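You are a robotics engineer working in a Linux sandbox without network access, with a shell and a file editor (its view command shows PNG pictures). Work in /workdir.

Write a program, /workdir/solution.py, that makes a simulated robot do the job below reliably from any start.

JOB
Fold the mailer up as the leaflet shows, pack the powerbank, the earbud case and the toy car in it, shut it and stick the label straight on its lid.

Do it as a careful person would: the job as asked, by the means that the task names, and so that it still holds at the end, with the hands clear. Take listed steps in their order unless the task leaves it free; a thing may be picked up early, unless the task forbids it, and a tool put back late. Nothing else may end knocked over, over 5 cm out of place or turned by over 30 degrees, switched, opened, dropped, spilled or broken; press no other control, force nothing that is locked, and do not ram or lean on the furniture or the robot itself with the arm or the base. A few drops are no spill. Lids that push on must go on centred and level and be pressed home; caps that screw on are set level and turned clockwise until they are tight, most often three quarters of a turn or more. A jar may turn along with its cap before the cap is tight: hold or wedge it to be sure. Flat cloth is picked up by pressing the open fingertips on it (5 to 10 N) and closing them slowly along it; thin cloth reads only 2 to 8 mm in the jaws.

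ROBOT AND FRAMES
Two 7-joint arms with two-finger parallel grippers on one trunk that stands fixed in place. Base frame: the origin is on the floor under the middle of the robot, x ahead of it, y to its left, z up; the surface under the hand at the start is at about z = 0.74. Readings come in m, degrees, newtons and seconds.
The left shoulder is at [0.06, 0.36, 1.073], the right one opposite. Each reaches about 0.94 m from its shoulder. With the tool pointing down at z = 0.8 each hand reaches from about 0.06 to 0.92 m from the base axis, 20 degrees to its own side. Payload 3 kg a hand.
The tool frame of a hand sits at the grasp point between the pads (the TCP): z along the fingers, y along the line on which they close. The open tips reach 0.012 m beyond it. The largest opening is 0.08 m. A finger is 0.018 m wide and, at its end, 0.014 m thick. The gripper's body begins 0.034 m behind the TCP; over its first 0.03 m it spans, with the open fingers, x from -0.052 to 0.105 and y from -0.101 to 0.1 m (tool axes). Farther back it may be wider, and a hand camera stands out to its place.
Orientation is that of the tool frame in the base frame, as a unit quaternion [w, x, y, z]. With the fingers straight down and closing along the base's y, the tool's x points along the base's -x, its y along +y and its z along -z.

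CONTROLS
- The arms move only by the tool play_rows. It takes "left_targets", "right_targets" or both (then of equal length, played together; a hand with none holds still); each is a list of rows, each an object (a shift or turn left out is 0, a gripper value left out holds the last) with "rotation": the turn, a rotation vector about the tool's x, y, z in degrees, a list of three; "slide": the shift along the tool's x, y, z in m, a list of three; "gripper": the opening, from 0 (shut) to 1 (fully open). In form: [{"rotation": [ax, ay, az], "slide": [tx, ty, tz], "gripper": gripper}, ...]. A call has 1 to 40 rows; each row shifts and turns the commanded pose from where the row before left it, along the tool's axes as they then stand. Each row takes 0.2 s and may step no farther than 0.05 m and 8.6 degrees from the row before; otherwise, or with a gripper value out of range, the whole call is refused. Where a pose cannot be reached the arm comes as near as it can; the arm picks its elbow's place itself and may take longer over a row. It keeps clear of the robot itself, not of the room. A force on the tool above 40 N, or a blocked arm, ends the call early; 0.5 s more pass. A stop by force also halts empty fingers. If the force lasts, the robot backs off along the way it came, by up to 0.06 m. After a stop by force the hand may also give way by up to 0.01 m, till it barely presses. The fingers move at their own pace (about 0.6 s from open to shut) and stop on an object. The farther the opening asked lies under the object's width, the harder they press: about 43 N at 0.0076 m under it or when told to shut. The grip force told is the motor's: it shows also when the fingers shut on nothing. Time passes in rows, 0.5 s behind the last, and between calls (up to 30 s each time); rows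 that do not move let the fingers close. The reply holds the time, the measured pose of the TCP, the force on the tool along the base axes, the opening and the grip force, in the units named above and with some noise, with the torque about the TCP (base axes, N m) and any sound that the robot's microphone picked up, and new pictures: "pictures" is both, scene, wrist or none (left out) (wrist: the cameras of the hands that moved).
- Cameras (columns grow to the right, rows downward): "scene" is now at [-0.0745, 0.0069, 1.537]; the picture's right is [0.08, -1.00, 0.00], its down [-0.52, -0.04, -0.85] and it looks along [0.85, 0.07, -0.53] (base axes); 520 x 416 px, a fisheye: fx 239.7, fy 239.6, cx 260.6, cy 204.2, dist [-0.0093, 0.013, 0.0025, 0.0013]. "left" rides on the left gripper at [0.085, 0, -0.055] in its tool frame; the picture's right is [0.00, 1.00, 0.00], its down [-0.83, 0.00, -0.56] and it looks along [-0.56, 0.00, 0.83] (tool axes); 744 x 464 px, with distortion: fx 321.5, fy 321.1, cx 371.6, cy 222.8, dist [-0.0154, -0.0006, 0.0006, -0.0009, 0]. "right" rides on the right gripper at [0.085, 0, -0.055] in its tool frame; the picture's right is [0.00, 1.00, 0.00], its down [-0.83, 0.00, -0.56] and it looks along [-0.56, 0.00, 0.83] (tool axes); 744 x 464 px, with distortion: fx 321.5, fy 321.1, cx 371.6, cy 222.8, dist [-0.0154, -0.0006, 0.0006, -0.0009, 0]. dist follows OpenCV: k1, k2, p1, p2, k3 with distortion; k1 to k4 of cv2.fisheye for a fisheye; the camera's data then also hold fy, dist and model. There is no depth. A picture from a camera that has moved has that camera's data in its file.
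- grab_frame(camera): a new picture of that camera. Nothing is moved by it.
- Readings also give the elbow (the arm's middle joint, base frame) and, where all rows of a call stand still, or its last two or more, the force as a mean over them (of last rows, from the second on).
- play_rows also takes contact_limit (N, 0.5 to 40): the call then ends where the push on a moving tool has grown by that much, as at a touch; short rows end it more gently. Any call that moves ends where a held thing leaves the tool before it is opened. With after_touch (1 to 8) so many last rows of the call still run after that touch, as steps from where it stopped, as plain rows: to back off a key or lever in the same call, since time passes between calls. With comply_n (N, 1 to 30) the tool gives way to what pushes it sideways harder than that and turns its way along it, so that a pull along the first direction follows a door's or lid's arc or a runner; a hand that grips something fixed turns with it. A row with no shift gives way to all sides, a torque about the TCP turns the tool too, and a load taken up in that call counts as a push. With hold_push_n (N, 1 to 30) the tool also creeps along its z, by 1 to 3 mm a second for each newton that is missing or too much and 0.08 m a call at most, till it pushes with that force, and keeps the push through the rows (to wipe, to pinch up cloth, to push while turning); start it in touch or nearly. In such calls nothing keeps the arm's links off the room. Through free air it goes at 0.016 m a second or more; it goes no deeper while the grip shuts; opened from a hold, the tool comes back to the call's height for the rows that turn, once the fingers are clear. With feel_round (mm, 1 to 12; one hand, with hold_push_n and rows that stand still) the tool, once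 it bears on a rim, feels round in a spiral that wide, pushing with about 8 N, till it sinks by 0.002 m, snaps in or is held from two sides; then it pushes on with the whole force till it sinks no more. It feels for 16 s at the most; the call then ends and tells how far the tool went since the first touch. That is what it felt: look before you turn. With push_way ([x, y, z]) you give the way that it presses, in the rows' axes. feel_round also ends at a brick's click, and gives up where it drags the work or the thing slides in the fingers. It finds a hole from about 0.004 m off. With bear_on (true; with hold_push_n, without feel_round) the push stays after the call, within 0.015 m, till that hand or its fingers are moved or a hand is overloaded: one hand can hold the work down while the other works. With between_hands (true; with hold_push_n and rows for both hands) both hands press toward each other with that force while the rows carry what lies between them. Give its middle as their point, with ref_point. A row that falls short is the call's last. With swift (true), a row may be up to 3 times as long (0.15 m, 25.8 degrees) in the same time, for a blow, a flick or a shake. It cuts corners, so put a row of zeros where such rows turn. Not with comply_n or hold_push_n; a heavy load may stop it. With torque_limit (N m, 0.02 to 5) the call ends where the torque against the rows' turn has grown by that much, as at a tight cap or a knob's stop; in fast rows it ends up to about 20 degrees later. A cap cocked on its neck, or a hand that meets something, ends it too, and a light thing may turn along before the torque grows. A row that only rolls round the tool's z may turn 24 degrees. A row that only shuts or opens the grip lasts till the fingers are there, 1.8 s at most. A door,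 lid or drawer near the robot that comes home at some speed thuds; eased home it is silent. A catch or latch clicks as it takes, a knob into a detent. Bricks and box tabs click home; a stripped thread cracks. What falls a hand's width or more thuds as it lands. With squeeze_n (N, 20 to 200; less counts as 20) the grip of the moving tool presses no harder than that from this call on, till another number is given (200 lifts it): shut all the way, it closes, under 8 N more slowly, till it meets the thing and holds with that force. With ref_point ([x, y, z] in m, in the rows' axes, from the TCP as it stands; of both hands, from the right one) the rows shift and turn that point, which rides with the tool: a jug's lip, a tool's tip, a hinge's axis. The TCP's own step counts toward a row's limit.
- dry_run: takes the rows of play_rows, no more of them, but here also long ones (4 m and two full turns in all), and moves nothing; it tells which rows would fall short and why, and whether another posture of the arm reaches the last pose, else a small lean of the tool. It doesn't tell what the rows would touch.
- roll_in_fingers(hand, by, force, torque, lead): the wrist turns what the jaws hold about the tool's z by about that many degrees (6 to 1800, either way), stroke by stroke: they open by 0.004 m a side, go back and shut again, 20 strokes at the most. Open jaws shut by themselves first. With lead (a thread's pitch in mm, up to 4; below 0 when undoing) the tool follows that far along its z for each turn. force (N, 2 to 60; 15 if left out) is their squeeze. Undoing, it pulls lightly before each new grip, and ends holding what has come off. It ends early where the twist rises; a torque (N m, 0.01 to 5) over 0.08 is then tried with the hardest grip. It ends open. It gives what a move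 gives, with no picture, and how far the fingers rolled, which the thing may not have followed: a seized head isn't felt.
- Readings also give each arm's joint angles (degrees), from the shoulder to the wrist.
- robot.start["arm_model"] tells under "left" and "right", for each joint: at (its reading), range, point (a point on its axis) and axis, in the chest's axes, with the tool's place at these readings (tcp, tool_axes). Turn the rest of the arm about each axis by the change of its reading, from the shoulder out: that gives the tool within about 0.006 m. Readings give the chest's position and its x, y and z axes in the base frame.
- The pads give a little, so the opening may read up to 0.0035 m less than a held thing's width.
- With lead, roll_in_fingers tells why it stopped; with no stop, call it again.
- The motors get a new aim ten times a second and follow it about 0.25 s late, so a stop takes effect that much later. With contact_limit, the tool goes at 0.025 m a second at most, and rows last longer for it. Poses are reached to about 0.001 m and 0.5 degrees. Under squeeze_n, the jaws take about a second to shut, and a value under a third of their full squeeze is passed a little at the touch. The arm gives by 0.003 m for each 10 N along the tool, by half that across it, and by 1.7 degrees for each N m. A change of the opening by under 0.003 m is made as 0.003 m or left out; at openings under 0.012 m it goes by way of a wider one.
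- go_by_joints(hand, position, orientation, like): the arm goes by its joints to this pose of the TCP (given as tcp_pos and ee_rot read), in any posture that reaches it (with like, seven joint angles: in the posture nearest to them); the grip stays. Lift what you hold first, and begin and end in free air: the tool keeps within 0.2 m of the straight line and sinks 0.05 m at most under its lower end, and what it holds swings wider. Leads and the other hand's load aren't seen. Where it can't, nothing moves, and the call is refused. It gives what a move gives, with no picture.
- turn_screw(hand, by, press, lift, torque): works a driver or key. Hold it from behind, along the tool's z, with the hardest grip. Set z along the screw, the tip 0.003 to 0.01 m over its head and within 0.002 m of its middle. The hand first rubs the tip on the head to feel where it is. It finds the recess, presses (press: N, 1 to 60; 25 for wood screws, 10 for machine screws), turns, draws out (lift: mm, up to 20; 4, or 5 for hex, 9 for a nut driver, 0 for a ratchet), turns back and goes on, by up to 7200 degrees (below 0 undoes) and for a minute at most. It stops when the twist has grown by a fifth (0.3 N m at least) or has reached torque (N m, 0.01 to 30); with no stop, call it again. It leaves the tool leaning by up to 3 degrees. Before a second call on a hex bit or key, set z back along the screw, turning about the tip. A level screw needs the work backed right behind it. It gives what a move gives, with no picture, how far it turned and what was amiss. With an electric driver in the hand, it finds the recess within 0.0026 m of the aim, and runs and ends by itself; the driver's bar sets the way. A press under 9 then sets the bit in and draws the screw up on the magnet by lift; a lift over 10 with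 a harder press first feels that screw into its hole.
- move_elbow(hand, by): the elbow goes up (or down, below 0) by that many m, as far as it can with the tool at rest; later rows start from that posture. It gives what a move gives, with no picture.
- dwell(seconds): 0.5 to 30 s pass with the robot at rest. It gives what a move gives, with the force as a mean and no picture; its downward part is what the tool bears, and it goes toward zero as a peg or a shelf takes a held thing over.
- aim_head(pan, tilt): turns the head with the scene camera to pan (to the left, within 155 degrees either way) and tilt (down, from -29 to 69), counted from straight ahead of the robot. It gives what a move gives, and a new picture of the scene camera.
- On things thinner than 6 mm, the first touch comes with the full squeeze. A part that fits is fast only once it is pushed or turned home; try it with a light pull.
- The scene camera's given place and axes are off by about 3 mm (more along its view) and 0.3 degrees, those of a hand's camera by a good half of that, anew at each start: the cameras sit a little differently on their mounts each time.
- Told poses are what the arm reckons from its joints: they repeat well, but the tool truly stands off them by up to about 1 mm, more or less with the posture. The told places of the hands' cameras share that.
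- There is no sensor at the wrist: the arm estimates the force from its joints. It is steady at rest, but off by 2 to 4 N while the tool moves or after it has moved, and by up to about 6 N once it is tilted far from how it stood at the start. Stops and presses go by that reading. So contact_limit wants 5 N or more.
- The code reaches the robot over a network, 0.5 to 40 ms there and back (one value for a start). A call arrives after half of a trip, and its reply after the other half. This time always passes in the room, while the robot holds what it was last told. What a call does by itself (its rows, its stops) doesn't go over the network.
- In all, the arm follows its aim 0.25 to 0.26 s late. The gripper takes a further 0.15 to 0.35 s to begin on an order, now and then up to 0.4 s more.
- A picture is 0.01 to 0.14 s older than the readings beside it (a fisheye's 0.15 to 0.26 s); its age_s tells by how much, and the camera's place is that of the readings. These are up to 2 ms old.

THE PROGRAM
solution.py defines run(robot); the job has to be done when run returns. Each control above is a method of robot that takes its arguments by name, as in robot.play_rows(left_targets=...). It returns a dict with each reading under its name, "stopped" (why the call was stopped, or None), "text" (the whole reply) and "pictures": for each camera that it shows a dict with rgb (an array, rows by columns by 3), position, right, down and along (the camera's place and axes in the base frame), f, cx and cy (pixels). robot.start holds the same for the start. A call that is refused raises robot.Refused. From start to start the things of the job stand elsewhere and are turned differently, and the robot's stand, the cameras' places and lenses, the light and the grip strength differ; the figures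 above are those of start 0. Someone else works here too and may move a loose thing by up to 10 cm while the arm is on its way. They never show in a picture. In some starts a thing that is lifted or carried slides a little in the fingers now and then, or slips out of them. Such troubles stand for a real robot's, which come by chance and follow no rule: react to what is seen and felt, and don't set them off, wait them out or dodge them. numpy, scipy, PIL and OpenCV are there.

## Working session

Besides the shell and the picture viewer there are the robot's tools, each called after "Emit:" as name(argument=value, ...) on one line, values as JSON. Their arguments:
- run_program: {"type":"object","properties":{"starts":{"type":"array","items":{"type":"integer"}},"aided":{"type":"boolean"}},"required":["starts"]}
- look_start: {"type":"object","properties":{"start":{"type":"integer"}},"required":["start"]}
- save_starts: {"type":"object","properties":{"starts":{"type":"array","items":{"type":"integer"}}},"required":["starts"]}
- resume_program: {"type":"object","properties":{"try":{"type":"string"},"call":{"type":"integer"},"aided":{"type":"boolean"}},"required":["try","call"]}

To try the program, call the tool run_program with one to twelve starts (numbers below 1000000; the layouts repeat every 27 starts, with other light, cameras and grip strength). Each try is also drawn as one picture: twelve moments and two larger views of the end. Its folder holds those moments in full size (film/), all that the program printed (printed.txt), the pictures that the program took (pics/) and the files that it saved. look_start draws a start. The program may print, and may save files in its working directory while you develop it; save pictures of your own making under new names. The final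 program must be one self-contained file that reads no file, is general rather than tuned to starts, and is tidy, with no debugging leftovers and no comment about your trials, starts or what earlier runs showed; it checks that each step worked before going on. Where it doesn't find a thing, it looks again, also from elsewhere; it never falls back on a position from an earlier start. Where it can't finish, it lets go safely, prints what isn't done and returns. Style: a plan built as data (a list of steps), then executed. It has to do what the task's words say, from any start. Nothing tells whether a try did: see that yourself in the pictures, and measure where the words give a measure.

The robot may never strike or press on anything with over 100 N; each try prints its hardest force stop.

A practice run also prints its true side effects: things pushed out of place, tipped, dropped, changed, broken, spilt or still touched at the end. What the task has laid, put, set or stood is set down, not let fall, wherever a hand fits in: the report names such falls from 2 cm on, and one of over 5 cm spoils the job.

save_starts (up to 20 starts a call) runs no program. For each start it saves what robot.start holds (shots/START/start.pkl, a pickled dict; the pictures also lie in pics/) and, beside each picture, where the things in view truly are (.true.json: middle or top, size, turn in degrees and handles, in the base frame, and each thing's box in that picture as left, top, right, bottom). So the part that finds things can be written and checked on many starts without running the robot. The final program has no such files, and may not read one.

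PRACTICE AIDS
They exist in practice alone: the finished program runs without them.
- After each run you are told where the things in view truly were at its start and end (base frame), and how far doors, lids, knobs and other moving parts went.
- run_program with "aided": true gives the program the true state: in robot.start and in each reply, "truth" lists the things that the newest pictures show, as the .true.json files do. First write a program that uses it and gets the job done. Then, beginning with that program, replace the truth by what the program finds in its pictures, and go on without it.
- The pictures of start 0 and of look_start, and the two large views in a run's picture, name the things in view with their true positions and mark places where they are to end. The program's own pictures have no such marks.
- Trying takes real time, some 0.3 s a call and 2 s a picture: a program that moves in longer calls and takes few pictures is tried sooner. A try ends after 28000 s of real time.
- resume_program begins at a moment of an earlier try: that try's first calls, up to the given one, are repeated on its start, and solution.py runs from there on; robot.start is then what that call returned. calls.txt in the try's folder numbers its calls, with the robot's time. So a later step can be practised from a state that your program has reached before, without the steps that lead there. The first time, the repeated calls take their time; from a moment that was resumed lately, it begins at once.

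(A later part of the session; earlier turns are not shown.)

```bash
cd /workdir && cat src/f_fold.py src/j_plan.py
```

```text
# ----------------------------------------------------------------------------------- folding the box

BESIDE = tool((270, -30, 130), 0, 10)
AWAY = tool((300, 0, 250), 80)
DOUBLE_WALL = 9.2   # thickness of a side wall with the ears inside it
BACK_CREASE = np.array([0, 59, MID])


def hold_down(hand, u, v, force, yaw=90, lean=0, gap=OPEN, above=100):
    """Pin the card to the table with the fingertips; the push lasts until the hand moves on."""
    def over(height):
        return tool((u, v, CARD + height), yaw, lean, at=(9 if lean else 0, 0, TIP), gap=gap)

    hand.go(over(above), over(20))
    hand.go(over(4), pace=8)
    hand.go(over(-force * GIVE), pace=1.2)


def front_grip(u, lean=0, depth=52):
    """Poses of jaws that straddle the front wall from above, by the wall's angle."""
    def grip(angle, height=depth, gap=0):
        point = (u, -59 - height * cosd(angle), MID + height * sind(angle))
        return tool(point, 90, lean, angle - 90, (0, 0, 0), gap)
    return grip


def take_front_wall(job, hand, grip):
    """Pinch the front wall, drawing it up a little on the way. Gives the angle at which it is then held."""
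    angle = min(job.angles['front wall'] + 10, 87)
    if angle < 55:
        raise Trouble('the front wall has sunk too low to be gripped')
    hand.go(grip(angle, 85, 48).moved(50 * Z), grip(angle, 85, 48))
    hand.go(grip(angle, gap=48), *[grip(angle, gap=gap) for gap in sweep(36, 12, 6)], pace=10)
    hand.pinch()
    return angle


def leave_front_wall(hand, grip, angle):
    hand.grip(40)
    hand.go(grip(angle, 85, 40), grip(angle, 85, 40).moved(40 * Z))


def slide_box(job, goal):
    """Slide the half-folded box by its front wall, unless it lies near the goal already."""
    for _ in range(3):
        off = goal.inverse() * job.box
        if np.linalg.norm(off.p) < 18 and abs(off.yaw) < 5:
            return
        tipped = Pose((0, 0, 0)).turned(BACK_CREASE, -X, job.angles['base'])
        hand, grip = job.hand(RIGHT, job.box * tipped), front_grip(-30, depth=54)
        job.hand(LEFT, goal).go(AWAY)
        angle = take_front_wall(job, hand, grip)
        job.box, hand.frame = goal, goal * tipped
        hand.go(grip(angle, 54.5), pace=10)
        leave_front_wall(hand, grip, angle)
        job.look()
    raise Trouble('the box does not follow the hand')


def make_room_behind(job):
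    slide_box(job, job.room.for_back_fold)


def make_room_beside(job):
    slide_box(job, job.room.for_work)


def under_front_wall(v, w, lean=7):
    return tool((-25, v, w), -8, lean, at=(-9, 47, TIP), gap=OPEN)


def lift_front_wall(job):
    """Catch the front wall from below, where it overhangs the table, and give it a first bend."""
    hand, holder = job.hands(RIGHT)
    hold_down(holder, 74, 84, 24, lean=14)
    hand.go(under_front_wall(-130, 100), under_front_wall(-130, -10))
    hand.go(under_front_wall(-115.5, -10), pace=3)
    hand.follow(lambda a: under_front_wall(ramp(a, 20, 60, -52.5, -57) - 63 * cosd(a), 63 * sind(a) - 10),
                sweep(2, 68, 3), pace=4)
    hand.follow(lambda a: under_front_wall(-59 - 63 * cosd(a), 63 * sind(a) - 12), sweep(60, 30, 10), pace=10)
    hand.go(under_front_wall(-132, 12), under_front_wall(-132, 90), pace=15)
    holder.rise(60)


def crease_front_wall(job):
    """Fold the front wall far over, as the card springs half of the way back."""
    def on_face(a):
        reach = ramp(a, 90, 140, 55, 50)
        v, w = -59 - reach * cosd(a) - MID * sind(a), MID + reach * sind(a) - MID * cosd(a)
        return under_front_wall(v, w, ramp(a, 110, 140, 7, 4))

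    hand, holder = job.hands(RIGHT)
    hold_down(holder, 50, 200, 26, lean=8)
    hand.go(under_front_wall(-132, 100), under_front_wall(-130, 10))
    hand.follow(lambda a: under_front_wall(-59 - 62 * cosd(a), 63 * sind(a) - 8), sweep(17, 87, 5), pace=6)
    hand.follow(on_face, [*sweep(95, 125, 5), *sweep(127, 143, 2)], pace=6)
    hand.follow(on_face, sweep(143, 53, 10), pace=10)
    hand.go(under_front_wall(-120, 90))
    holder.rise(60)


def start_back_crease(job):
    """Swing the base up against the pinned lid, so that the back wall afterwards stands off the table."""
    hand, holder = job.hands(RIGHT)
    grip = front_grip(85, lean=6)
    angle = take_front_wall(job, hand, grip)
    swung = partial(grip(angle).turned, BACK_CREASE, -X)
    hold_down(holder, 86, 159, 18)
    hand.follow(swung, sweep(2, 64, 2))
    hand.follow(swung, [*sweep(61, 10, 3), *sweep(8.5, 2.5, 1.5)])
    holder.follow(partial(holder.aim.turned, BACK_CREASE, X), sweep(1, 23, 2), pace=5)
    holder.go(holder.aim.moved(60 * Z), tool((170, 120, 150), 90), pace=20)
    hand.follow(swung, sweep(2, 18, 2))
    hand.grip(48)
    hand.go(grip(angle, 100, 48).turned(BACK_CREASE, -X, 18))


def under_lid(angle, bend=10, out=0):
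    """Shut fingers reaching in from the side under the tuck flap, by the back wall's angle."""
    slope = angle + bend
    reach = ramp(slope, 20, 90, 157, 137)
    clear = (11.7 if slope < 90 else -15.3) * cosd(slope) + FINGER * sind(slope) + MID
    v = 59 + 63 * cosd(angle) + reach * cosd(slope) + clear * sind(slope)
    w = MID + 63 * sind(angle) + reach * sind(slope) - clear * cosd(slope)
    point = np.array([87 + out, v, w])
    return tool(point, -90, 50, at=(0, 0, -3), gap=0).turned(point, Z, ramp(angle, 10, 130, -28, 18))


def crease_back_wall(job):
    """Carry the lid up and over the base, which folds the back wall."""
    hand, holder = job.hands(LEFT)
    low = max(job.angles['back wall'] - 3, 11)
    hand.go(tool((220, 130, 190), gap=0), tool((180, 200, 170), -90, 40))
    hold_down(holder, 40, -32, 18, yaw=0, above=140)
    hand.go(under_lid(low, 0, 32).moved(40 * Z), pace=20)
    hand.go(under_lid(low, 0, 32), under_lid(low, 0), pace=8)
    hand.follow(under_lid, sweep(low - 6, 74, 3), pace=12)
    hand.follow(under_lid, sweep(71, 26, 5), pace=20)
    holder.rise(80)
    hold_down(holder, 215, 0, 22, gap=74, above=80)
    hand.follow(under_lid, [*sweep(30, 120, 3), *sweep(123, 137, 2)], pace=12)
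    hand.follow(under_lid, sweep(133, 48, 5), pace=20)
    hand.go(under_lid(48, out=90))
    hand.go(tool((260, 60, 180)))
    holder.rise(100)


def on_ear(end, wall, ear, reach=43):
    """A point low on an ear's outer face, and the way in which the ear is pushed there."""
    up, inward = np.array([0, end * cosd(wall), sind(wall)]), np.array([0, -end * sind(wall), cosd(wall)])
    way = cosd(ear) * inward - sind(ear) * X
    return np.array([100, 59 * end, MID]) + 17 * up + reach * (cosd(ear) * X + sind(ear) * inward) - MID * way, way


def crease_ears(job, side):
    """Fold both ears of one side flat onto their walls, so that they come to rest at right angles."""
    def at_back_ear(ear, yields=7):
        point, way = on_ear(BACK, job.angles['back wall'] + yields * cosd(ear), ear, ramp(ear, 0, 60, 48, 43))
        if not yields:
            return pushing(point, way, 0, 6, 0, 44, -1)
        return pushing(point, way, ramp(ear, 35, 125, 90, 0), ramp(ear, 30, 100, 25, 6), ramp(ear, 0, 90, 20, 0), 44, -1)

    def at_front_ear(ear, yields=9):
        point, way = on_ear(FRONT, job.angles['front wall'] + yields * cosd(ear), ear)
        return pushing(point, way, 0, 20, ramp(ear, 30, 90, -10, 0), 0)

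    hand, holder = job.hands(side)
    hold_down(holder, 200, 0, 22, lean=8, gap=74)
    hand.go(at_back_ear(0).moved((25, 0, 90)), at_back_ear(-20).moved((25, 0, 5)))
    hand.go(at_back_ear(-20).moved((4, 0, 0)), pace=15)
    hand.follow(at_back_ear, sweep(-10, 171, 5), pace=8)
    hand.follow(partial(at_back_ear, yields=0), sweep(162, 70, 10), pace=15)
    hand.rise(90, pace=15)
    hand.go(at_front_ear(-40).moved(90 * Z), at_front_ear(-40).moved(55 * Z))
    hand.go(at_front_ear(-40), at_front_ear(-20), pace=15)
    hand.follow(at_front_ear, sweep(-15, 171, 5), pace=8)
    hand.follow(partial(at_front_ear, yields=0), sweep(162, 65, 10), pace=15)
    hand.rise(90, pace=15)
    holder.rise(60)


def on_side_panel(wall, roll, reach):
    """A point on the underside of a side panel's inner wall, and the way in which it is pushed there."""
    def ray(angle):
        return np.array([cosd(angle), 0, sind(angle)])

    way = ray(wall + roll + 90)
    ridge = np.array([103, 0, MID]) + 63 * ray(wall) + 7 * ray(wall + roll / 2)
    return ridge + reach * ray(wall + roll) - MID * way, way


def under_side_panel(wall, roll=0, out=0):
    return tool(on_side_panel(wall, roll, 61)[0] + (out, -38, 0), -90, 45, at=(9, 47, -5), gap=OPEN)


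def behind_side_panel(wall, roll=12, reach=45):
    point, way = on_side_panel(wall, roll, reach)
    lean = ramp(wall, 45, 90, 45, 14) - ramp(roll, 12, 80, 0, 14)
    return pushing(point + Y * ramp(wall, 45, 80, -38, 0), way, ramp(wall, 45, 88, -90, 0), lean, 0, OPEN, 1)


def wait_beside_panel(hand):
    hand.go(BESIDE, under_side_panel(45, out=70), under_side_panel(14, out=28))


def raise_flat_panel(hand, holder, top):
    """Tip the held box back, slip a finger under the side panel, set the box down and bring the panel up."""
    tipped = partial(holder.aim.turned, np.array([0, 59, 0]), -X)
    holder.follow(tipped, sweep(0, 16, 2))
    hand.go(under_side_panel(14, out=3), pace=10)
    holder.follow(tipped, sweep(16, -0.5, 1.5))
    hand.go(*[under_side_panel(a, ramp(a, 13, 30, 0, 12)) for a in sweep(14, 35, 3)],
            *map(behind_side_panel, sweep(39, top, 3)), pace=8)


def crease_side_wall(job, side):
    """Fold a side panel up once; it then stays high enough to be caught without tipping the box."""
    hand, holder = job.hands(side)
    grip = front_grip(24, lean=-8)
    wait_beside_panel(hand)
    angle = take_front_wall(job, holder, grip)
    holder.follow(grip, sweep(angle, angle + 5, 3))
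    raise_flat_panel(hand, holder, 87)
    hand.go(*[behind_side_panel(a, ramp(a, 40, 87, 0, 12)) for a in sweep(84, 32, 4)],
            under_side_panel(28, out=40), pace=12)
    leave_front_wall(holder, grip, angle + 5)
    hand.go(under_side_panel(45, out=70), BESIDE)


def over_inner_wall(roll):
    """Open jaws astride the side wall, one fingertip steering the inner wall down into the box."""
    def ray(angle):
        return np.array([-sind(angle), 0, cosd(angle)])

    ridge = np.array([103, 0, 63 + MID]) + 7 * ray(np.interp(roll, [90, 135, 155, 178], [70, 100, 100, 68]))
    point = ridge + 45 * ray(roll) + MID * ray(roll - 90)
    lean = np.interp(roll, [100, 150, 160, 180], [0, 15, 15, 0])
    gap = (ramp(roll, 100, 135, 130, 105) - point[0] + 17.5 * sind(lean)) / cosd(lean) + max(0, 26 * sind(lean) - 2)
    gap = min(gap, OPEN)
    return tool(point, 0, -lean, at=(0, gap / 2, TIP), gap=gap)


def roll_over(hand):
    """Roll the upright side panel over the ears, squeeze it double and push its tabs into their slots."""
    astride, both_in = over_inner_wall(180).opened(None).moved(2 * Z), hand.arms.clicks + 2
    hand.follow(lambda roll: behind_side_panel(91, roll, np.interp(roll, [12, 80, 90], [45, 53, 51])),
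                sweep(15, 90, 5), pace=8)
    hand.follow(over_inner_wall, sweep(93, 150, 3))
    hand.go(*map(over_inner_wall, sweep(152, 176, 2)), astride.opened(DOUBLE_WALL - 1.4))
    for depth in (10, 11.5, 13):
        # Under a light grip the fingers slide down until the hand bears on the ridge; leaning in rolls that down.
        low = astride.moved(-depth * Z)
        hand.pinch(7, 13)
        hand.grip(DOUBLE_WALL - 0.7)
        hand.go(low, pace=0.7)
        if hand.arms.clicks < both_in:
            hand.follow(partial(low.turned, low.p, -Y), sweep(0.5, 6, 0.5))
        if hand.arms.clicks >= both_in:
            hand.grip(40)
            hand.rise(120)
            return
        hand.go(astride, pace=2)
    raise Trouble('the tabs have not clicked into their slots')


def on_ears(wall, lift=0, out=0):
    """Open jaws that reach in level from the side; the rear finger lies on the highest corner of the back ear."""
    radius, angle = 64.85 + lift, wall + 27.6
    point = np.array([101 + out, 59 + radius * cosd(angle), MID + radius * sind(angle)])
    return tool(point, -90, 90, at=(-9, 34.5, 8), gap=58).turned(point, Z, -9).turned(point, Y, -1)


def lock_first_side(job, side):
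    """One hand keeps front and back wall upright by the far ears, while the other rolls its side wall over."""
    hand, holder = job.hands(side)
    grip, leaning = front_grip(30), job.angles['back wall']
    # The walls stay a little short of upright, so that the side panel passes the lid's wing.
    upright = 85
    holder.go(tool((215, -20, 140), 0, 10, gap=58), on_ears(upright, 30, 70))
    angle = take_front_wall(job, hand, grip)
    hand.follow(partial(grip, height=51.5), sweep(angle, upright + 1, 3.5))
    holder.go(on_ears(leaning, 14, 25), on_ears(leaning, 6), pace=10)
    holder.go(on_ears(leaning, -2.5), pace=1.2)
    holder.follow(partial(on_ears, lift=-2.5), sweep(leaning, upright, 1.5))
    holder.rise(-1)
    leave_front_wall(hand, grip, upright)
    wait_beside_panel(hand)
    if holder.measured.p[2] - holder.aim.p[2] < 1:
        raise Trouble('the ears have slipped from under the fingers')
    hand.go(under_side_panel(16))
    hand.go(*map(under_side_panel, sweep(16, 34, 3)),
            *[behind_side_panel(a, ramp(a, 40, 87, 0, 12)) for a in sweep(39, 90, 3)], pace=8)
    holder.rise(-1.5)
    roll_over(hand)
    holder.go(on_ears(upright, 10), on_ears(upright, 30, 70), pace=15)
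    holder.go(BESIDE)


def lock_second_side(job, side):
    hand, holder = job.hands(side)
    grip = front_grip(72, lean=36, depth=53)
    wait_beside_panel(hand)
    angle = take_front_wall(job, holder, grip)
    raise_flat_panel(hand, holder, 90)
    roll_over(hand)
    leave_front_wall(holder, grip, angle)


# ------------------------------------------------------------------------------------------ the plan

# `creases` gives, for each crease that a step moves, the least, usual and greatest angle that it may leave.
# `place` brings the mailer to where the step needs it. `test` checks what else the step should have brought
# about. A step with neither creases nor a test checks itself.
Step = namedtuple('Step', 'name action creases place test', defaults=(None, None, None))


def ears_in(side):
    return {f'{SIDE[side]} front ear': (70, 88, 175), f'{SIDE[side]} back ear': (70, 88, 175),
            'front wall': (40, 62, 120), 'back wall': (35, 54, 120)}


def side_creased(side):
    return {f'{SIDE[side]} outer wall': (22, 40, 96)}


def side_locked(side):
    return {f'{SIDE[side]} outer wall': (82, 90, 98), f'{SIDE[side]} wall top': (50, 80, 110),
            f'{SIDE[side]} inner wall': (70, 99, 130), 'front wall': (76, 88, 104), 'back wall': (76, 89, 104)}


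PLAN = [
    Step('survey the table', survey),
    Step('clear the work area', clear_work_area),
    Step('lay the blank square at the edge', square_blank),
    Step('calibrate the hand cameras', calibrate_cameras, {}),
    Step('lift the front wall', lift_front_wall, {'front wall': (12, 26, 120)}, square_blank),
    Step('crease the front wall', crease_front_wall, {'front wall': (52, 71, 120)}),
    Step('start the back crease', start_back_crease, {'back wall': (8, 16, 120), 'base': (-4, 16, 60)}, make_room_behind),
    Step('crease the back wall', crease_back_wall, {'back wall': (48, 66, 120), 'base': (-4, 0, 4)}, make_room_behind),
    Step('fold the right ears in', partial(crease_ears, side=RIGHT), ears_in(RIGHT), make_room_beside),
    Step('fold the left ears in', partial(crease_ears, side=LEFT), ears_in(LEFT), make_room_beside),
    Step('crease the right wall', partial(crease_side_wall, side=RIGHT), side_creased(RIGHT), make_room_beside),
    Step('roll the right wall over', partial(lock_first_side, side=RIGHT), side_locked(RIGHT), make_room_beside),
    Step('roll the left wall over', partial(lock_second_side, side=LEFT), side_locked(LEFT), make_room_beside),
    Step('pack the powerbank', partial(pack, thing=POWERBANK, u=4), {}),
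    Step('pack the earbud case', partial(pack, thing=EARBUD_CASE, u=-42), {}),
    Step('pack the toy car', partial(pack, thing=TOY_CAR, u=46), {}),
    Step('crease the tuck flap', crease_flap, {'tuck flap': (30, 46, 100)}),
    Step('crease the right wing', partial(crease_wing, side=RIGHT), {'right lid wing': (34, 50, 100)}),
    Step('crease the left wing', partial(crease_wing, side=LEFT), {'left lid wing': (34, 50, 100)}),
    Step('tuck the wings in', tuck_wings,
         {'lid': (14, 25, 96), 'right lid wing': (68, 85, 110), 'left lid wing': (68, 85, 110)}),
    Step('shut the lid', shut_lid, {'lid': (83, 91, 100), 'tuck flap': (70, 88, 120)}),
    Step('peel the label off', peel_label),
    Step('lay the label on the lid', lay_label, {}, test=check_label),
    Step('press the label on', press_label, {'lid': (83, 91, 100)}, test=check_label),
]


def check(job, step):
    """See in new pictures whether the step has done what it should."""
    creases = step.creases or {}
    job.limits.update({name: (least, greatest) for name, (least, _, greatest) in creases.items()})
    job.look({name: usual for name, (_, usual, _) in creases.items()})
    for name, (least, _, greatest) in creases.items():
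        if not least <= job.angles[name] <= greatest:
            raise Trouble(f'the {name} stands at {job.angles[name]:.0f} degrees')
    if step.test:
        step.test(job)


def perform(job, step):
    """Do one step and check it, up to three times. Gives the last trouble if it never worked."""
    for _ in range(3):
        try:
            if step.place:
                step.place(job)
            step.action(job)
            if step.creases is not None:
                check(job, step)
            return None
        except Trouble as trouble:
            last_trouble = trouble
        job.let_go()
        with suppress(Trouble):
            if job.room:
                check(job, step)
            if step.creases or step.test:
                return None
    return last_trouble


def run(robot):
    job = Job(robot)
    for index, step in enumerate(PLAN):
        trouble = perform(job, step)
        if trouble:
            print(f'Gave up ({trouble}). Not done:', '; '.join(step.name for step in PLAN[index:]))
            return
```

```bash
cd /workdir && cat src/h_shut.py src/i_label.py src/d_room.py
```

```text
# ---------------------------------------------------------------------------------- shutting the lid

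LID_CREASE = np.array([0, 60, 63 + MID])
FLAP_CREASE = LID_CREASE + 114.5 * Z


def crease_flap(job):
    """Pinch the tuck flap from the side and turn it forward."""
    def on_flap(angle, gap=0, out=0):
        pose = tool(FLAP_CREASE + (78 + out, 0, 42 + 0.3 * out), -90, 84, at=(0, 0, 0), gap=gap)
        pose = pose.turned(FLAP_CREASE, X, angle).moved(-Z * ramp(angle, 0, 10, 0, 1.2))
        return pose.turned(LID_CREASE, X, job.lid_tilt + ramp(angle, 0, 15, 0, 9))

    hand = job.hand(RIGHT)
    hand.go(tool((250, 0, 220), 0, 20), on_flap(0, 50, 50))
    hand.go(on_flap(0, 50), pace=20)
    hand.pinch()
    hand.follow(on_flap, sweep(4, 92, 4))
    hand.follow(on_flap, sweep(92, 47, 5))
    hand.grip(24)
    hand.go(on_flap(45, 24, 50), tool((250, 0, 220), 0, 20))


def on_wing(angle, height, reach):
    """A point on the outer face of a wing of the upright lid."""
    along, outward = np.array([cosd(angle), -sind(angle), 0]), np.array([sind(angle), cosd(angle), 0])
    return LID_CREASE + (92, -0.5, height) + reach * along + MID * outward


def crease_wing(job, side):
    """Curl a wing forward with one finger while the other backs the lid; the other hand holds the box."""
    def curling(angle, out=0, lid_yields=0):
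        edge = ramp(angle, 85, 95, FINGER, 0)
        point = on_wing(angle, 78, 36 + edge)
        gap = LID_CREASE[1] - point[1] + ramp(angle, 90, 115, 17.5, 2.5) if angle > 90 else 54
        forward = np.interp(angle, [0, 20, 50, 95], [0, lid_yields, lid_yields, 0])
        return tool(point + (out, -forward, 0), -90, 75, at=(9, -gap / 2 - edge, TIP), gap=gap)

    def on_side_wall(w):
        return tool((100, -38 - 0.15 * (w - 44), w), pitch=-12, at=(0, 0, 0), gap=34)

    hand, holder = job.hands(side)
    away = tool((230, -60, 150), gap=34)
    holder.go(away, on_side_wall(110), on_side_wall(75))
    holder.go(on_side_wall(44), pace=10)
    holder.pinch(5, 14)
    hand.go(tool((260, 20, 220), 0, 20), tool((240, 90, 200), -45, 30), curling(-20, 50), curling(-20))
    hand.follow(partial(curling, lid_yields=10), sweep(-10, 104, 5))
    hand.go(*map(curling, sweep(96, 32, 8)), curling(25, 50), tool((250, 30, 200), -15, 30))
    holder.grip(34)
    holder.go(on_side_wall(100), away)


def tuck_wings(job):
    """Squeeze both wings in and bring the lid half down, until they are caught between the side walls."""
    def on_lid(wing, lid=0, back=0, gap=52):
        point = on_wing(wing, 80, 36)
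        pose = tool(point, -90, 90, at=(0, -gap / 2, TIP + back), gap=gap)
        return pose.turned(point, Z, 18).turned(point, X, 53).turned(LID_CREASE, X, lid)

    def both(poses):
        together(hands, [poses, poses])

    hands = job.hands(RIGHT)
    away = tool((240, 40, 190), -15, 30)
    both([away, on_lid(30, back=50, gap=62)])
    both([on_lid(30, back=back, gap=62) for back in (30, 10, 0)])
    both([on_lid(wing, gap=62) for wing in sweep(34, 98, 4.3)])
    both([on_lid(98)])
    both([on_lid(98, lid) for lid in sweep(2, 50, 2.3)])
    both([on_lid(wing, 50) for wing in sweep(95, 78, 3.5)])
    both([on_lid(78, 50, back, 75) for back in (0, 3, 6, 10, 20, 40, 60, 80)])
    both([on_lid(78, 50, 100).moved(40 * Z), away])


def shut_lid(job):
    """Bend the flap in between two fingers, lead it behind the front wall and press the lid home."""
    def ray(angle):
        return np.array([0, -sind(angle), cosd(angle)])

    def on_lid(lid):
        return crease + 80 * ray(lid) + MID * ray(lid - 90)

    def pressing(lid):
        return tool(on_lid(lid), 90, at=(0, -30, TIP), gap=60)

    def bending(lid, flap=50):
        on_flap = crease + 114.5 * ray(lid) + 33 * ray(lid + flap) + MID * ray(lid + flap - 90)
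        span = on_flap - on_lid(lid)
        pitch, gap = np.degrees(np.arctan2(span[2], -span[1])), np.linalg.norm(span)
        return tool(on_flap, 90, 0, min(pitch, 16), (0, gap / 2, TIP), gap)

    def behind_box(v, back=0):
        point = np.array([64, v, 56])
        return tool(point, -90, 76, at=(9, -FINGER, TIP + back), gap=0).turned(point, Z, 20)

    hand, backstop = job.hands(RIGHT)
    crease, ajar = np.array([-15, 59, 63 + MID]), min(job.lid_tilt, 64)
    low = max(ajar, 50)
    backstop.go(tool((240, 60, 150), -45, 30, gap=0), behind_box(80, 60), behind_box(70))
    backstop.go(behind_box(59), pace=3)
    hand.go(bending(ajar).moved(40 * Z), bending(ajar).moved(12 * Z))
    hand.follow(bending, sweep(ajar, low, 2), pace=6)
    hand.follow(lambda flap: bending(ramp(flap, 75, 95, low, 50), flap), sweep(52, 111, 2.9))
    for flap in (114, 120, 126):
        hand.go(bending(50, flap), pace=2)
        if not hand.go(*[bending(lid, flap) for lid in sweep(51, 66, 1)], contact_limit=10):
            break
    else:
        raise Trouble('the flap keeps landing on the front wall')
    hand.go(bending(70, 108), pace=2)
    hand.follow(lambda t: bending(70 + 6 * t, 108 - 40 * t), sweep(0.1, 1, 0.1))
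    backstop.go(behind_box(70), behind_box(80, 80), tool((240, 60, 150), -45, 30))
    hand.follow(pressing, (80, 88, 91), pace=1.5)
    hand.go(pressing(93), pace=1)
    hand.follow(pressing, sweep(90, 72, 2))
    hand.rise(60)


# ----------------------------------------------------------------------------------------- labelling

LID_TOP = 63.4
LABEL_PLACE = 1                                       # v of the label's middle on the lid
SHOWN_AT = np.array([0, -10, 150])                    # where the fingertips show the label to the other hand
PEELING_POSTURES = ((-60, 45, 72, 122, -47, 72, 30), (-50, 35, 60, 125, -40, 70, 20), (-70, 54, 83, 120, -54, 74, 40))


def at_label(v, w, gap=0, pitch=-45):
    """Jaws that point ahead and down, one above the other."""
    return tool((0, v, w), 90, pitch=pitch, gap=gap)


def on_label(u, v, height):
    """Shut fingers that come down on the lid from behind and outside."""
    point = np.array([u, v, LID_TOP + height])
    return tool(point, 90, 30, at=(9, 0, TIP), gap=0).turned(point, Z, 40)


def see_label(job):
    """Measure the label on the feeder from close above."""
    for _ in range(3):
        hand = job.hand(RIGHT, on_table(*job.label.p[:2]))
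        hand.go(tool((0, 30, 260), gap=OPEN), tool((0, 30, 170), pitch=10))
        picture = job.eyes.picture('right')
        seen = find_block(picture, LABEL, FEEDER_TOP, middle=job.label.p, half=(170, 170), cell=1)
        seen = seen and refine_label(picture, seen.moved(FEEDER_TOP * Z))
        job.label = on_table(*seen.p[:2], seen.yaw) if seen else job.find(LABEL, FEEDER_TOP)
        if seen:
            return
    raise Trouble('the label is not to be seen on the feeder')


def swing_elbow_out(hand, way):
    """Put the arm in a posture from which it can follow this way."""
    for posture in PEELING_POSTURES:
        with suppress(Trouble):
            hand.swing(hand.aim, posture)
            if hand.can_reach(way):
                return
    raise Trouble('the feeder is out of reach')


def see_held_label(job):
    """Hold the label over the box and measure with the other hand's camera how it hangs in the fingers."""
    hand, helper = job.hands(RIGHT)
    expected = job.box * Pose(SHOWN_AT + 27 * Y).turned(SHOWN_AT, X, -50)
    views = [on_label(*place).opened(OPEN) for place in ((120, 110, 90), (130, 130, 115), (145, 95, 100))]
    helper.go(views[0])
    hand.go(at_label(-10, 175), at_label(*SHOWN_AT[1:]), pace=25)
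    for view in views:
        helper.go(view)
        label = refine_label(job.eyes.picture('left'), expected, (16, 8, 4, 3), hanging=True)
        if label:
            return job.box.inverse() * label
    raise Trouble('the label is not in the fingers')


def peel_label(job):
    """Pinch the end of the label that juts out of the feeder, lift it off and bring it to the box."""
    see_label(job)
    hand = job.hand(RIGHT, job.label)
    approach = [at_label(0, 150, 34, -25), at_label(-30, 115, 34), at_label(-40, 89, 34)]
    astride, lifted = at_label(-28, 78, 30), at_label(30, 175)
    swing_elbow_out(hand, [*approach, astride, lifted, job.label.inverse() * job.box * at_label(-10, 175)])
    hand.go(*approach, pace=20)
    hand.go(astride, pace=5)
    hand.go(*[at_label(v, w, gap) for v, w, gap in ((-26, 81, 16), (-26, 81, 16), (-24, 85, 12), (-22.5, 88, 8))])
    hand.grip(4)
    hand.grip(0)
    hand.go(at_label(-22, 95), at_label(-20, 110), pace=3)
    hand.go(lifted, pace=12)
    job.measure(job.angles, cameras=('left',))
    job.held_label = see_held_label(job)


def lay_label(job):
    """Touch the label's far edge down on the lid and roll it on toward the fingers."""
    def rolled(slope):
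        far_edge = np.array([0, LABEL_PLACE + 43, LID_TOP + 1.1])
        reach = 43 - tips[1] - 2.3 * ((48 - slope) / 38) ** 2
        return straight.moved(far_edge + reach * np.array([0, -cosd(slope), sind(slope)]) - SHOWN_AT)

    hand, helper = job.hands(RIGHT)
    label, job.held_label = job.held_label, None
    if not label:
        raise Trouble('the label has left the fingers')
    tips = label.inner(SHOWN_AT)
    straight = hand.aim.turned(SHOWN_AT, label.R[:, 2], np.degrees(np.arcsin(label.R[0, 1]))).moved(tips[0] * X)
    hand.go(rolled(48).moved(12 * Z), pace=8)
    hand.follow(rolled, sweep(48, 9, 3), pace=3)
    helper.go(on_label(60, 70, 50), on_label(18, LABEL_PLACE + 30, 8), pace=15)
    helper.go(on_label(18, LABEL_PLACE + 30, -3.5), pace=1.2)
    hand.go(*[rolled(9).moved(gap / 2 * np.array([0, cosd(45), sind(45)])).opened(gap) for gap in (8, 14, 20, 20, 20)])
    start = hand.aim
    hand.go(start.moved((0, -7, 3)), start.moved((0, -37, 6)), pace=2)
    hand.go(start.moved((0, -47, 34)), start.moved((120, -40, 110)), pace=20)
    helper.rise(20, pace=5)


def press_label(job):
    """Press the label on along its whole length."""
    hand = job.hand(LEFT)
    for v in (30, 0, -30):
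        def over(height):
            return tool((0, LABEL_PLACE + v, LID_TOP + height), gap=20)

        hand.go(over(25))
        hand.go(over(5), pace=6)
        hand.go(over(-4.5), pace=1.2)
        hand.go(over(25), pace=6)


def check_label(job):
    for camera in SIDE.values():
        picture = job.eyes.picture(camera)
        label = refine_label(picture, job.box * Pose((0, LABEL_PLACE, LID_TOP)), (12, 6, 3))
        if label and abs(wrap(label.yaw - job.box.yaw)) < 5:
            return
    raise Trouble('the label does not lie flat and straight on the lid')


# ------------------------------------------------------------------------------- room on the table

def zone(right, left=None):
    """An area round the mailer, from the (u, v) corners of its two halves, listed from front to back."""
    return np.array([(u, v, 0) for u, v in right] + [(-u, v, 0) for u, v in (left or right)[::-1]], float)


BLANK = zone([(155, -122), (160, -62), (237, -54), (237, 54), (160, 62), (146, 215), (85, 293)])
BACK_FOLD_ZONE = zone([(325, -122), (325, 25), (248, 30), (248, 102), (146, 215), (85, 293)],
                      [(250, -122), (250, 305), (110, 330), (70, 293)])
WORK_ZONE = zone([(353, -185), (383, -85), (353, 15), (313, 22), (304, 105), (238, 112), (238, 190), (100, 216)])
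LOW_WORK_ZONE = zone([(345, -190), (345, 15), (305, 90), (255, 175), (200, 280), (85, 293)])
MIDDLE_OF_BLANK = Pose((0, 20, 0))


class Room:
    """A map of the table top: its front edge, what stands on it for good, and the places to work at."""

    def __init__(self, picture, blank, things, label):
        self.view = view = TopView(picture)
        wood = view.masks['wood']
        across = slice(*view.cells([(0, -400), (0, 400)])[:, 1])
        shade = np.median(np.log(view.rgb[across, :, 1] + 1), 0)
        first = np.argmax((wood | view.masks['teal'])[across].mean(0) > 0.8)
        self.edge = view.corner[0] + view.cell * (first - 2 + np.argmax(np.gradient(shade)[first - 2:first + 10]))
        self.top = view.painted([rectangle(self.edge, 2000, -2000, 2000)])
        loose = view.distances(view.painted([blank.outer(BLANK)]) | self.taken_by(things)) < 24
        fixed = view.without_slivers(self.top & (1 - wood) & ~loose, 16)
        self.clearance = view.distances(fixed | view.painted([label.outer(rectangle(-60, 60, -20, 98)),
                                                              label.outer(rectangle(-31, 31, -43, 43))]))
        nearest = self.edge + 78
        self.at_edge = self.place_for(BLANK, (max(self.edge + 90, 400), 20), nearest, self.edge + 102)
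        self.for_back_fold = self.place_for(BACK_FOLD_ZONE, (480, 40), max(nearest, 400), 560)
        self.for_work = self.place_for(WORK_ZONE, (520, 20), max(nearest, 510), max(nearest, 530))

    def taken_by(self, things):
        return self.view.painted([frame.outer(rectangle(-0.5, 0.5, -0.5, 0.5) * thing.size)
                                  for thing, frame in things.items()])

    def place_for(self, area, wish, nearest, farthest):
        """The mailer's frame nearest to the wish at which this area round it is free."""
        points = np.vstack([along_outline(area * size, 10)[0] for size in (1, 0.8, 0.6)])

        def worth(frame):
            free = self.view.read(self.clearance, frame.outer(points)).min()
            return min(free, 14) - 0.1 * np.linalg.norm(frame.p[:2] - wish)

        return max((on_table(x, y) for x in sweep(nearest, farthest, 6) for y in sweep(0, 216, 6)), key=worth)

    def route(self, blank, things):
        """Frames, a few mm apart, through which the flat blank slides to the table's edge without touching anything."""
        def leg(a, b):
            count = int(np.hypot(np.linalg.norm((b - a)[:2]), 2.1 * (b - a)[2]) / 3.5)
            return list(np.linspace(a, b, count + 2)[1:])

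        def worth(places):
            free = [self.view.read(clearance, (on_table(*place) * back).outer(rim)).min() for place in places[::3]]
            return -np.square(np.minimum(free, 24) - 24).sum() / 20 - len(places)

        clearance = np.minimum(self.clearance, self.view.distances(self.taken_by(things))) if things else self.clearance
        rim, back = along_outline(BLANK, 15)[0], MIDDLE_OF_BLANK.inverse()
        goal = np.array([*(self.at_edge * MIDDLE_OF_BLANK).p[:2], -90])
        start = np.array([*(blank * MIDDLE_OF_BLANK).p[:2], wrap(blank.yaw + 90) - 90])
        options = [leg(start, goal)] if abs(start[2] - goal[2]) < 60 else []
        for spot in [start[:2]] + [(self.edge + x, y) for x in (130, 170, 210) for y in range(-40, 181, 40)]:
            before, after = np.array([*spot, start[2]]), np.array([*spot, goal[2]])
            options.append(leg(start, before) + leg(before, after) + leg(after, goal))
        return [on_table(*place) * back for place in max(options, key=worth)]

    def needed(self, blank):
        """Distances from all that the blank and the low parts of the hands will sweep over."""
        areas = [frame.outer(BLANK) for frame in self.route(blank, {})[::3]]
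        for a, b in ((self.at_edge, self.for_back_fold), (self.for_back_fold, self.for_work)):
            areas += [frame.outer(BLANK) for frame in a.toward(b, 15)]
        areas += [self.for_back_fold.outer(rectangle(-215, 0, 0, 285)), self.for_work.outer(LOW_WORK_ZONE)]
        return self.view.distances(self.view.painted(areas))

    def spot_aside(self, frame, needed, others):
        """The nearest free spot within the left hand's easy reach at which a thing is out of the way."""
        places = self.view.places(np.indices(needed.shape)[::-1].transpose(1, 2, 0))
        reach = np.linalg.norm(places - (60, 360), axis=-1)
        spare = np.min([needed - 60, self.clearance - 90, places[..., 0] - self.edge - 60, reach - 340, 740 - reach,
                        self.view.distances(self.taken_by(others)) - 62], 0)
        worth = np.minimum(spare, 0) - 0.02 * np.linalg.norm(places - frame.p[:2], axis=-1)
        return on_table(*places[np.unravel_index(worth.argmax(), worth.shape)])
```

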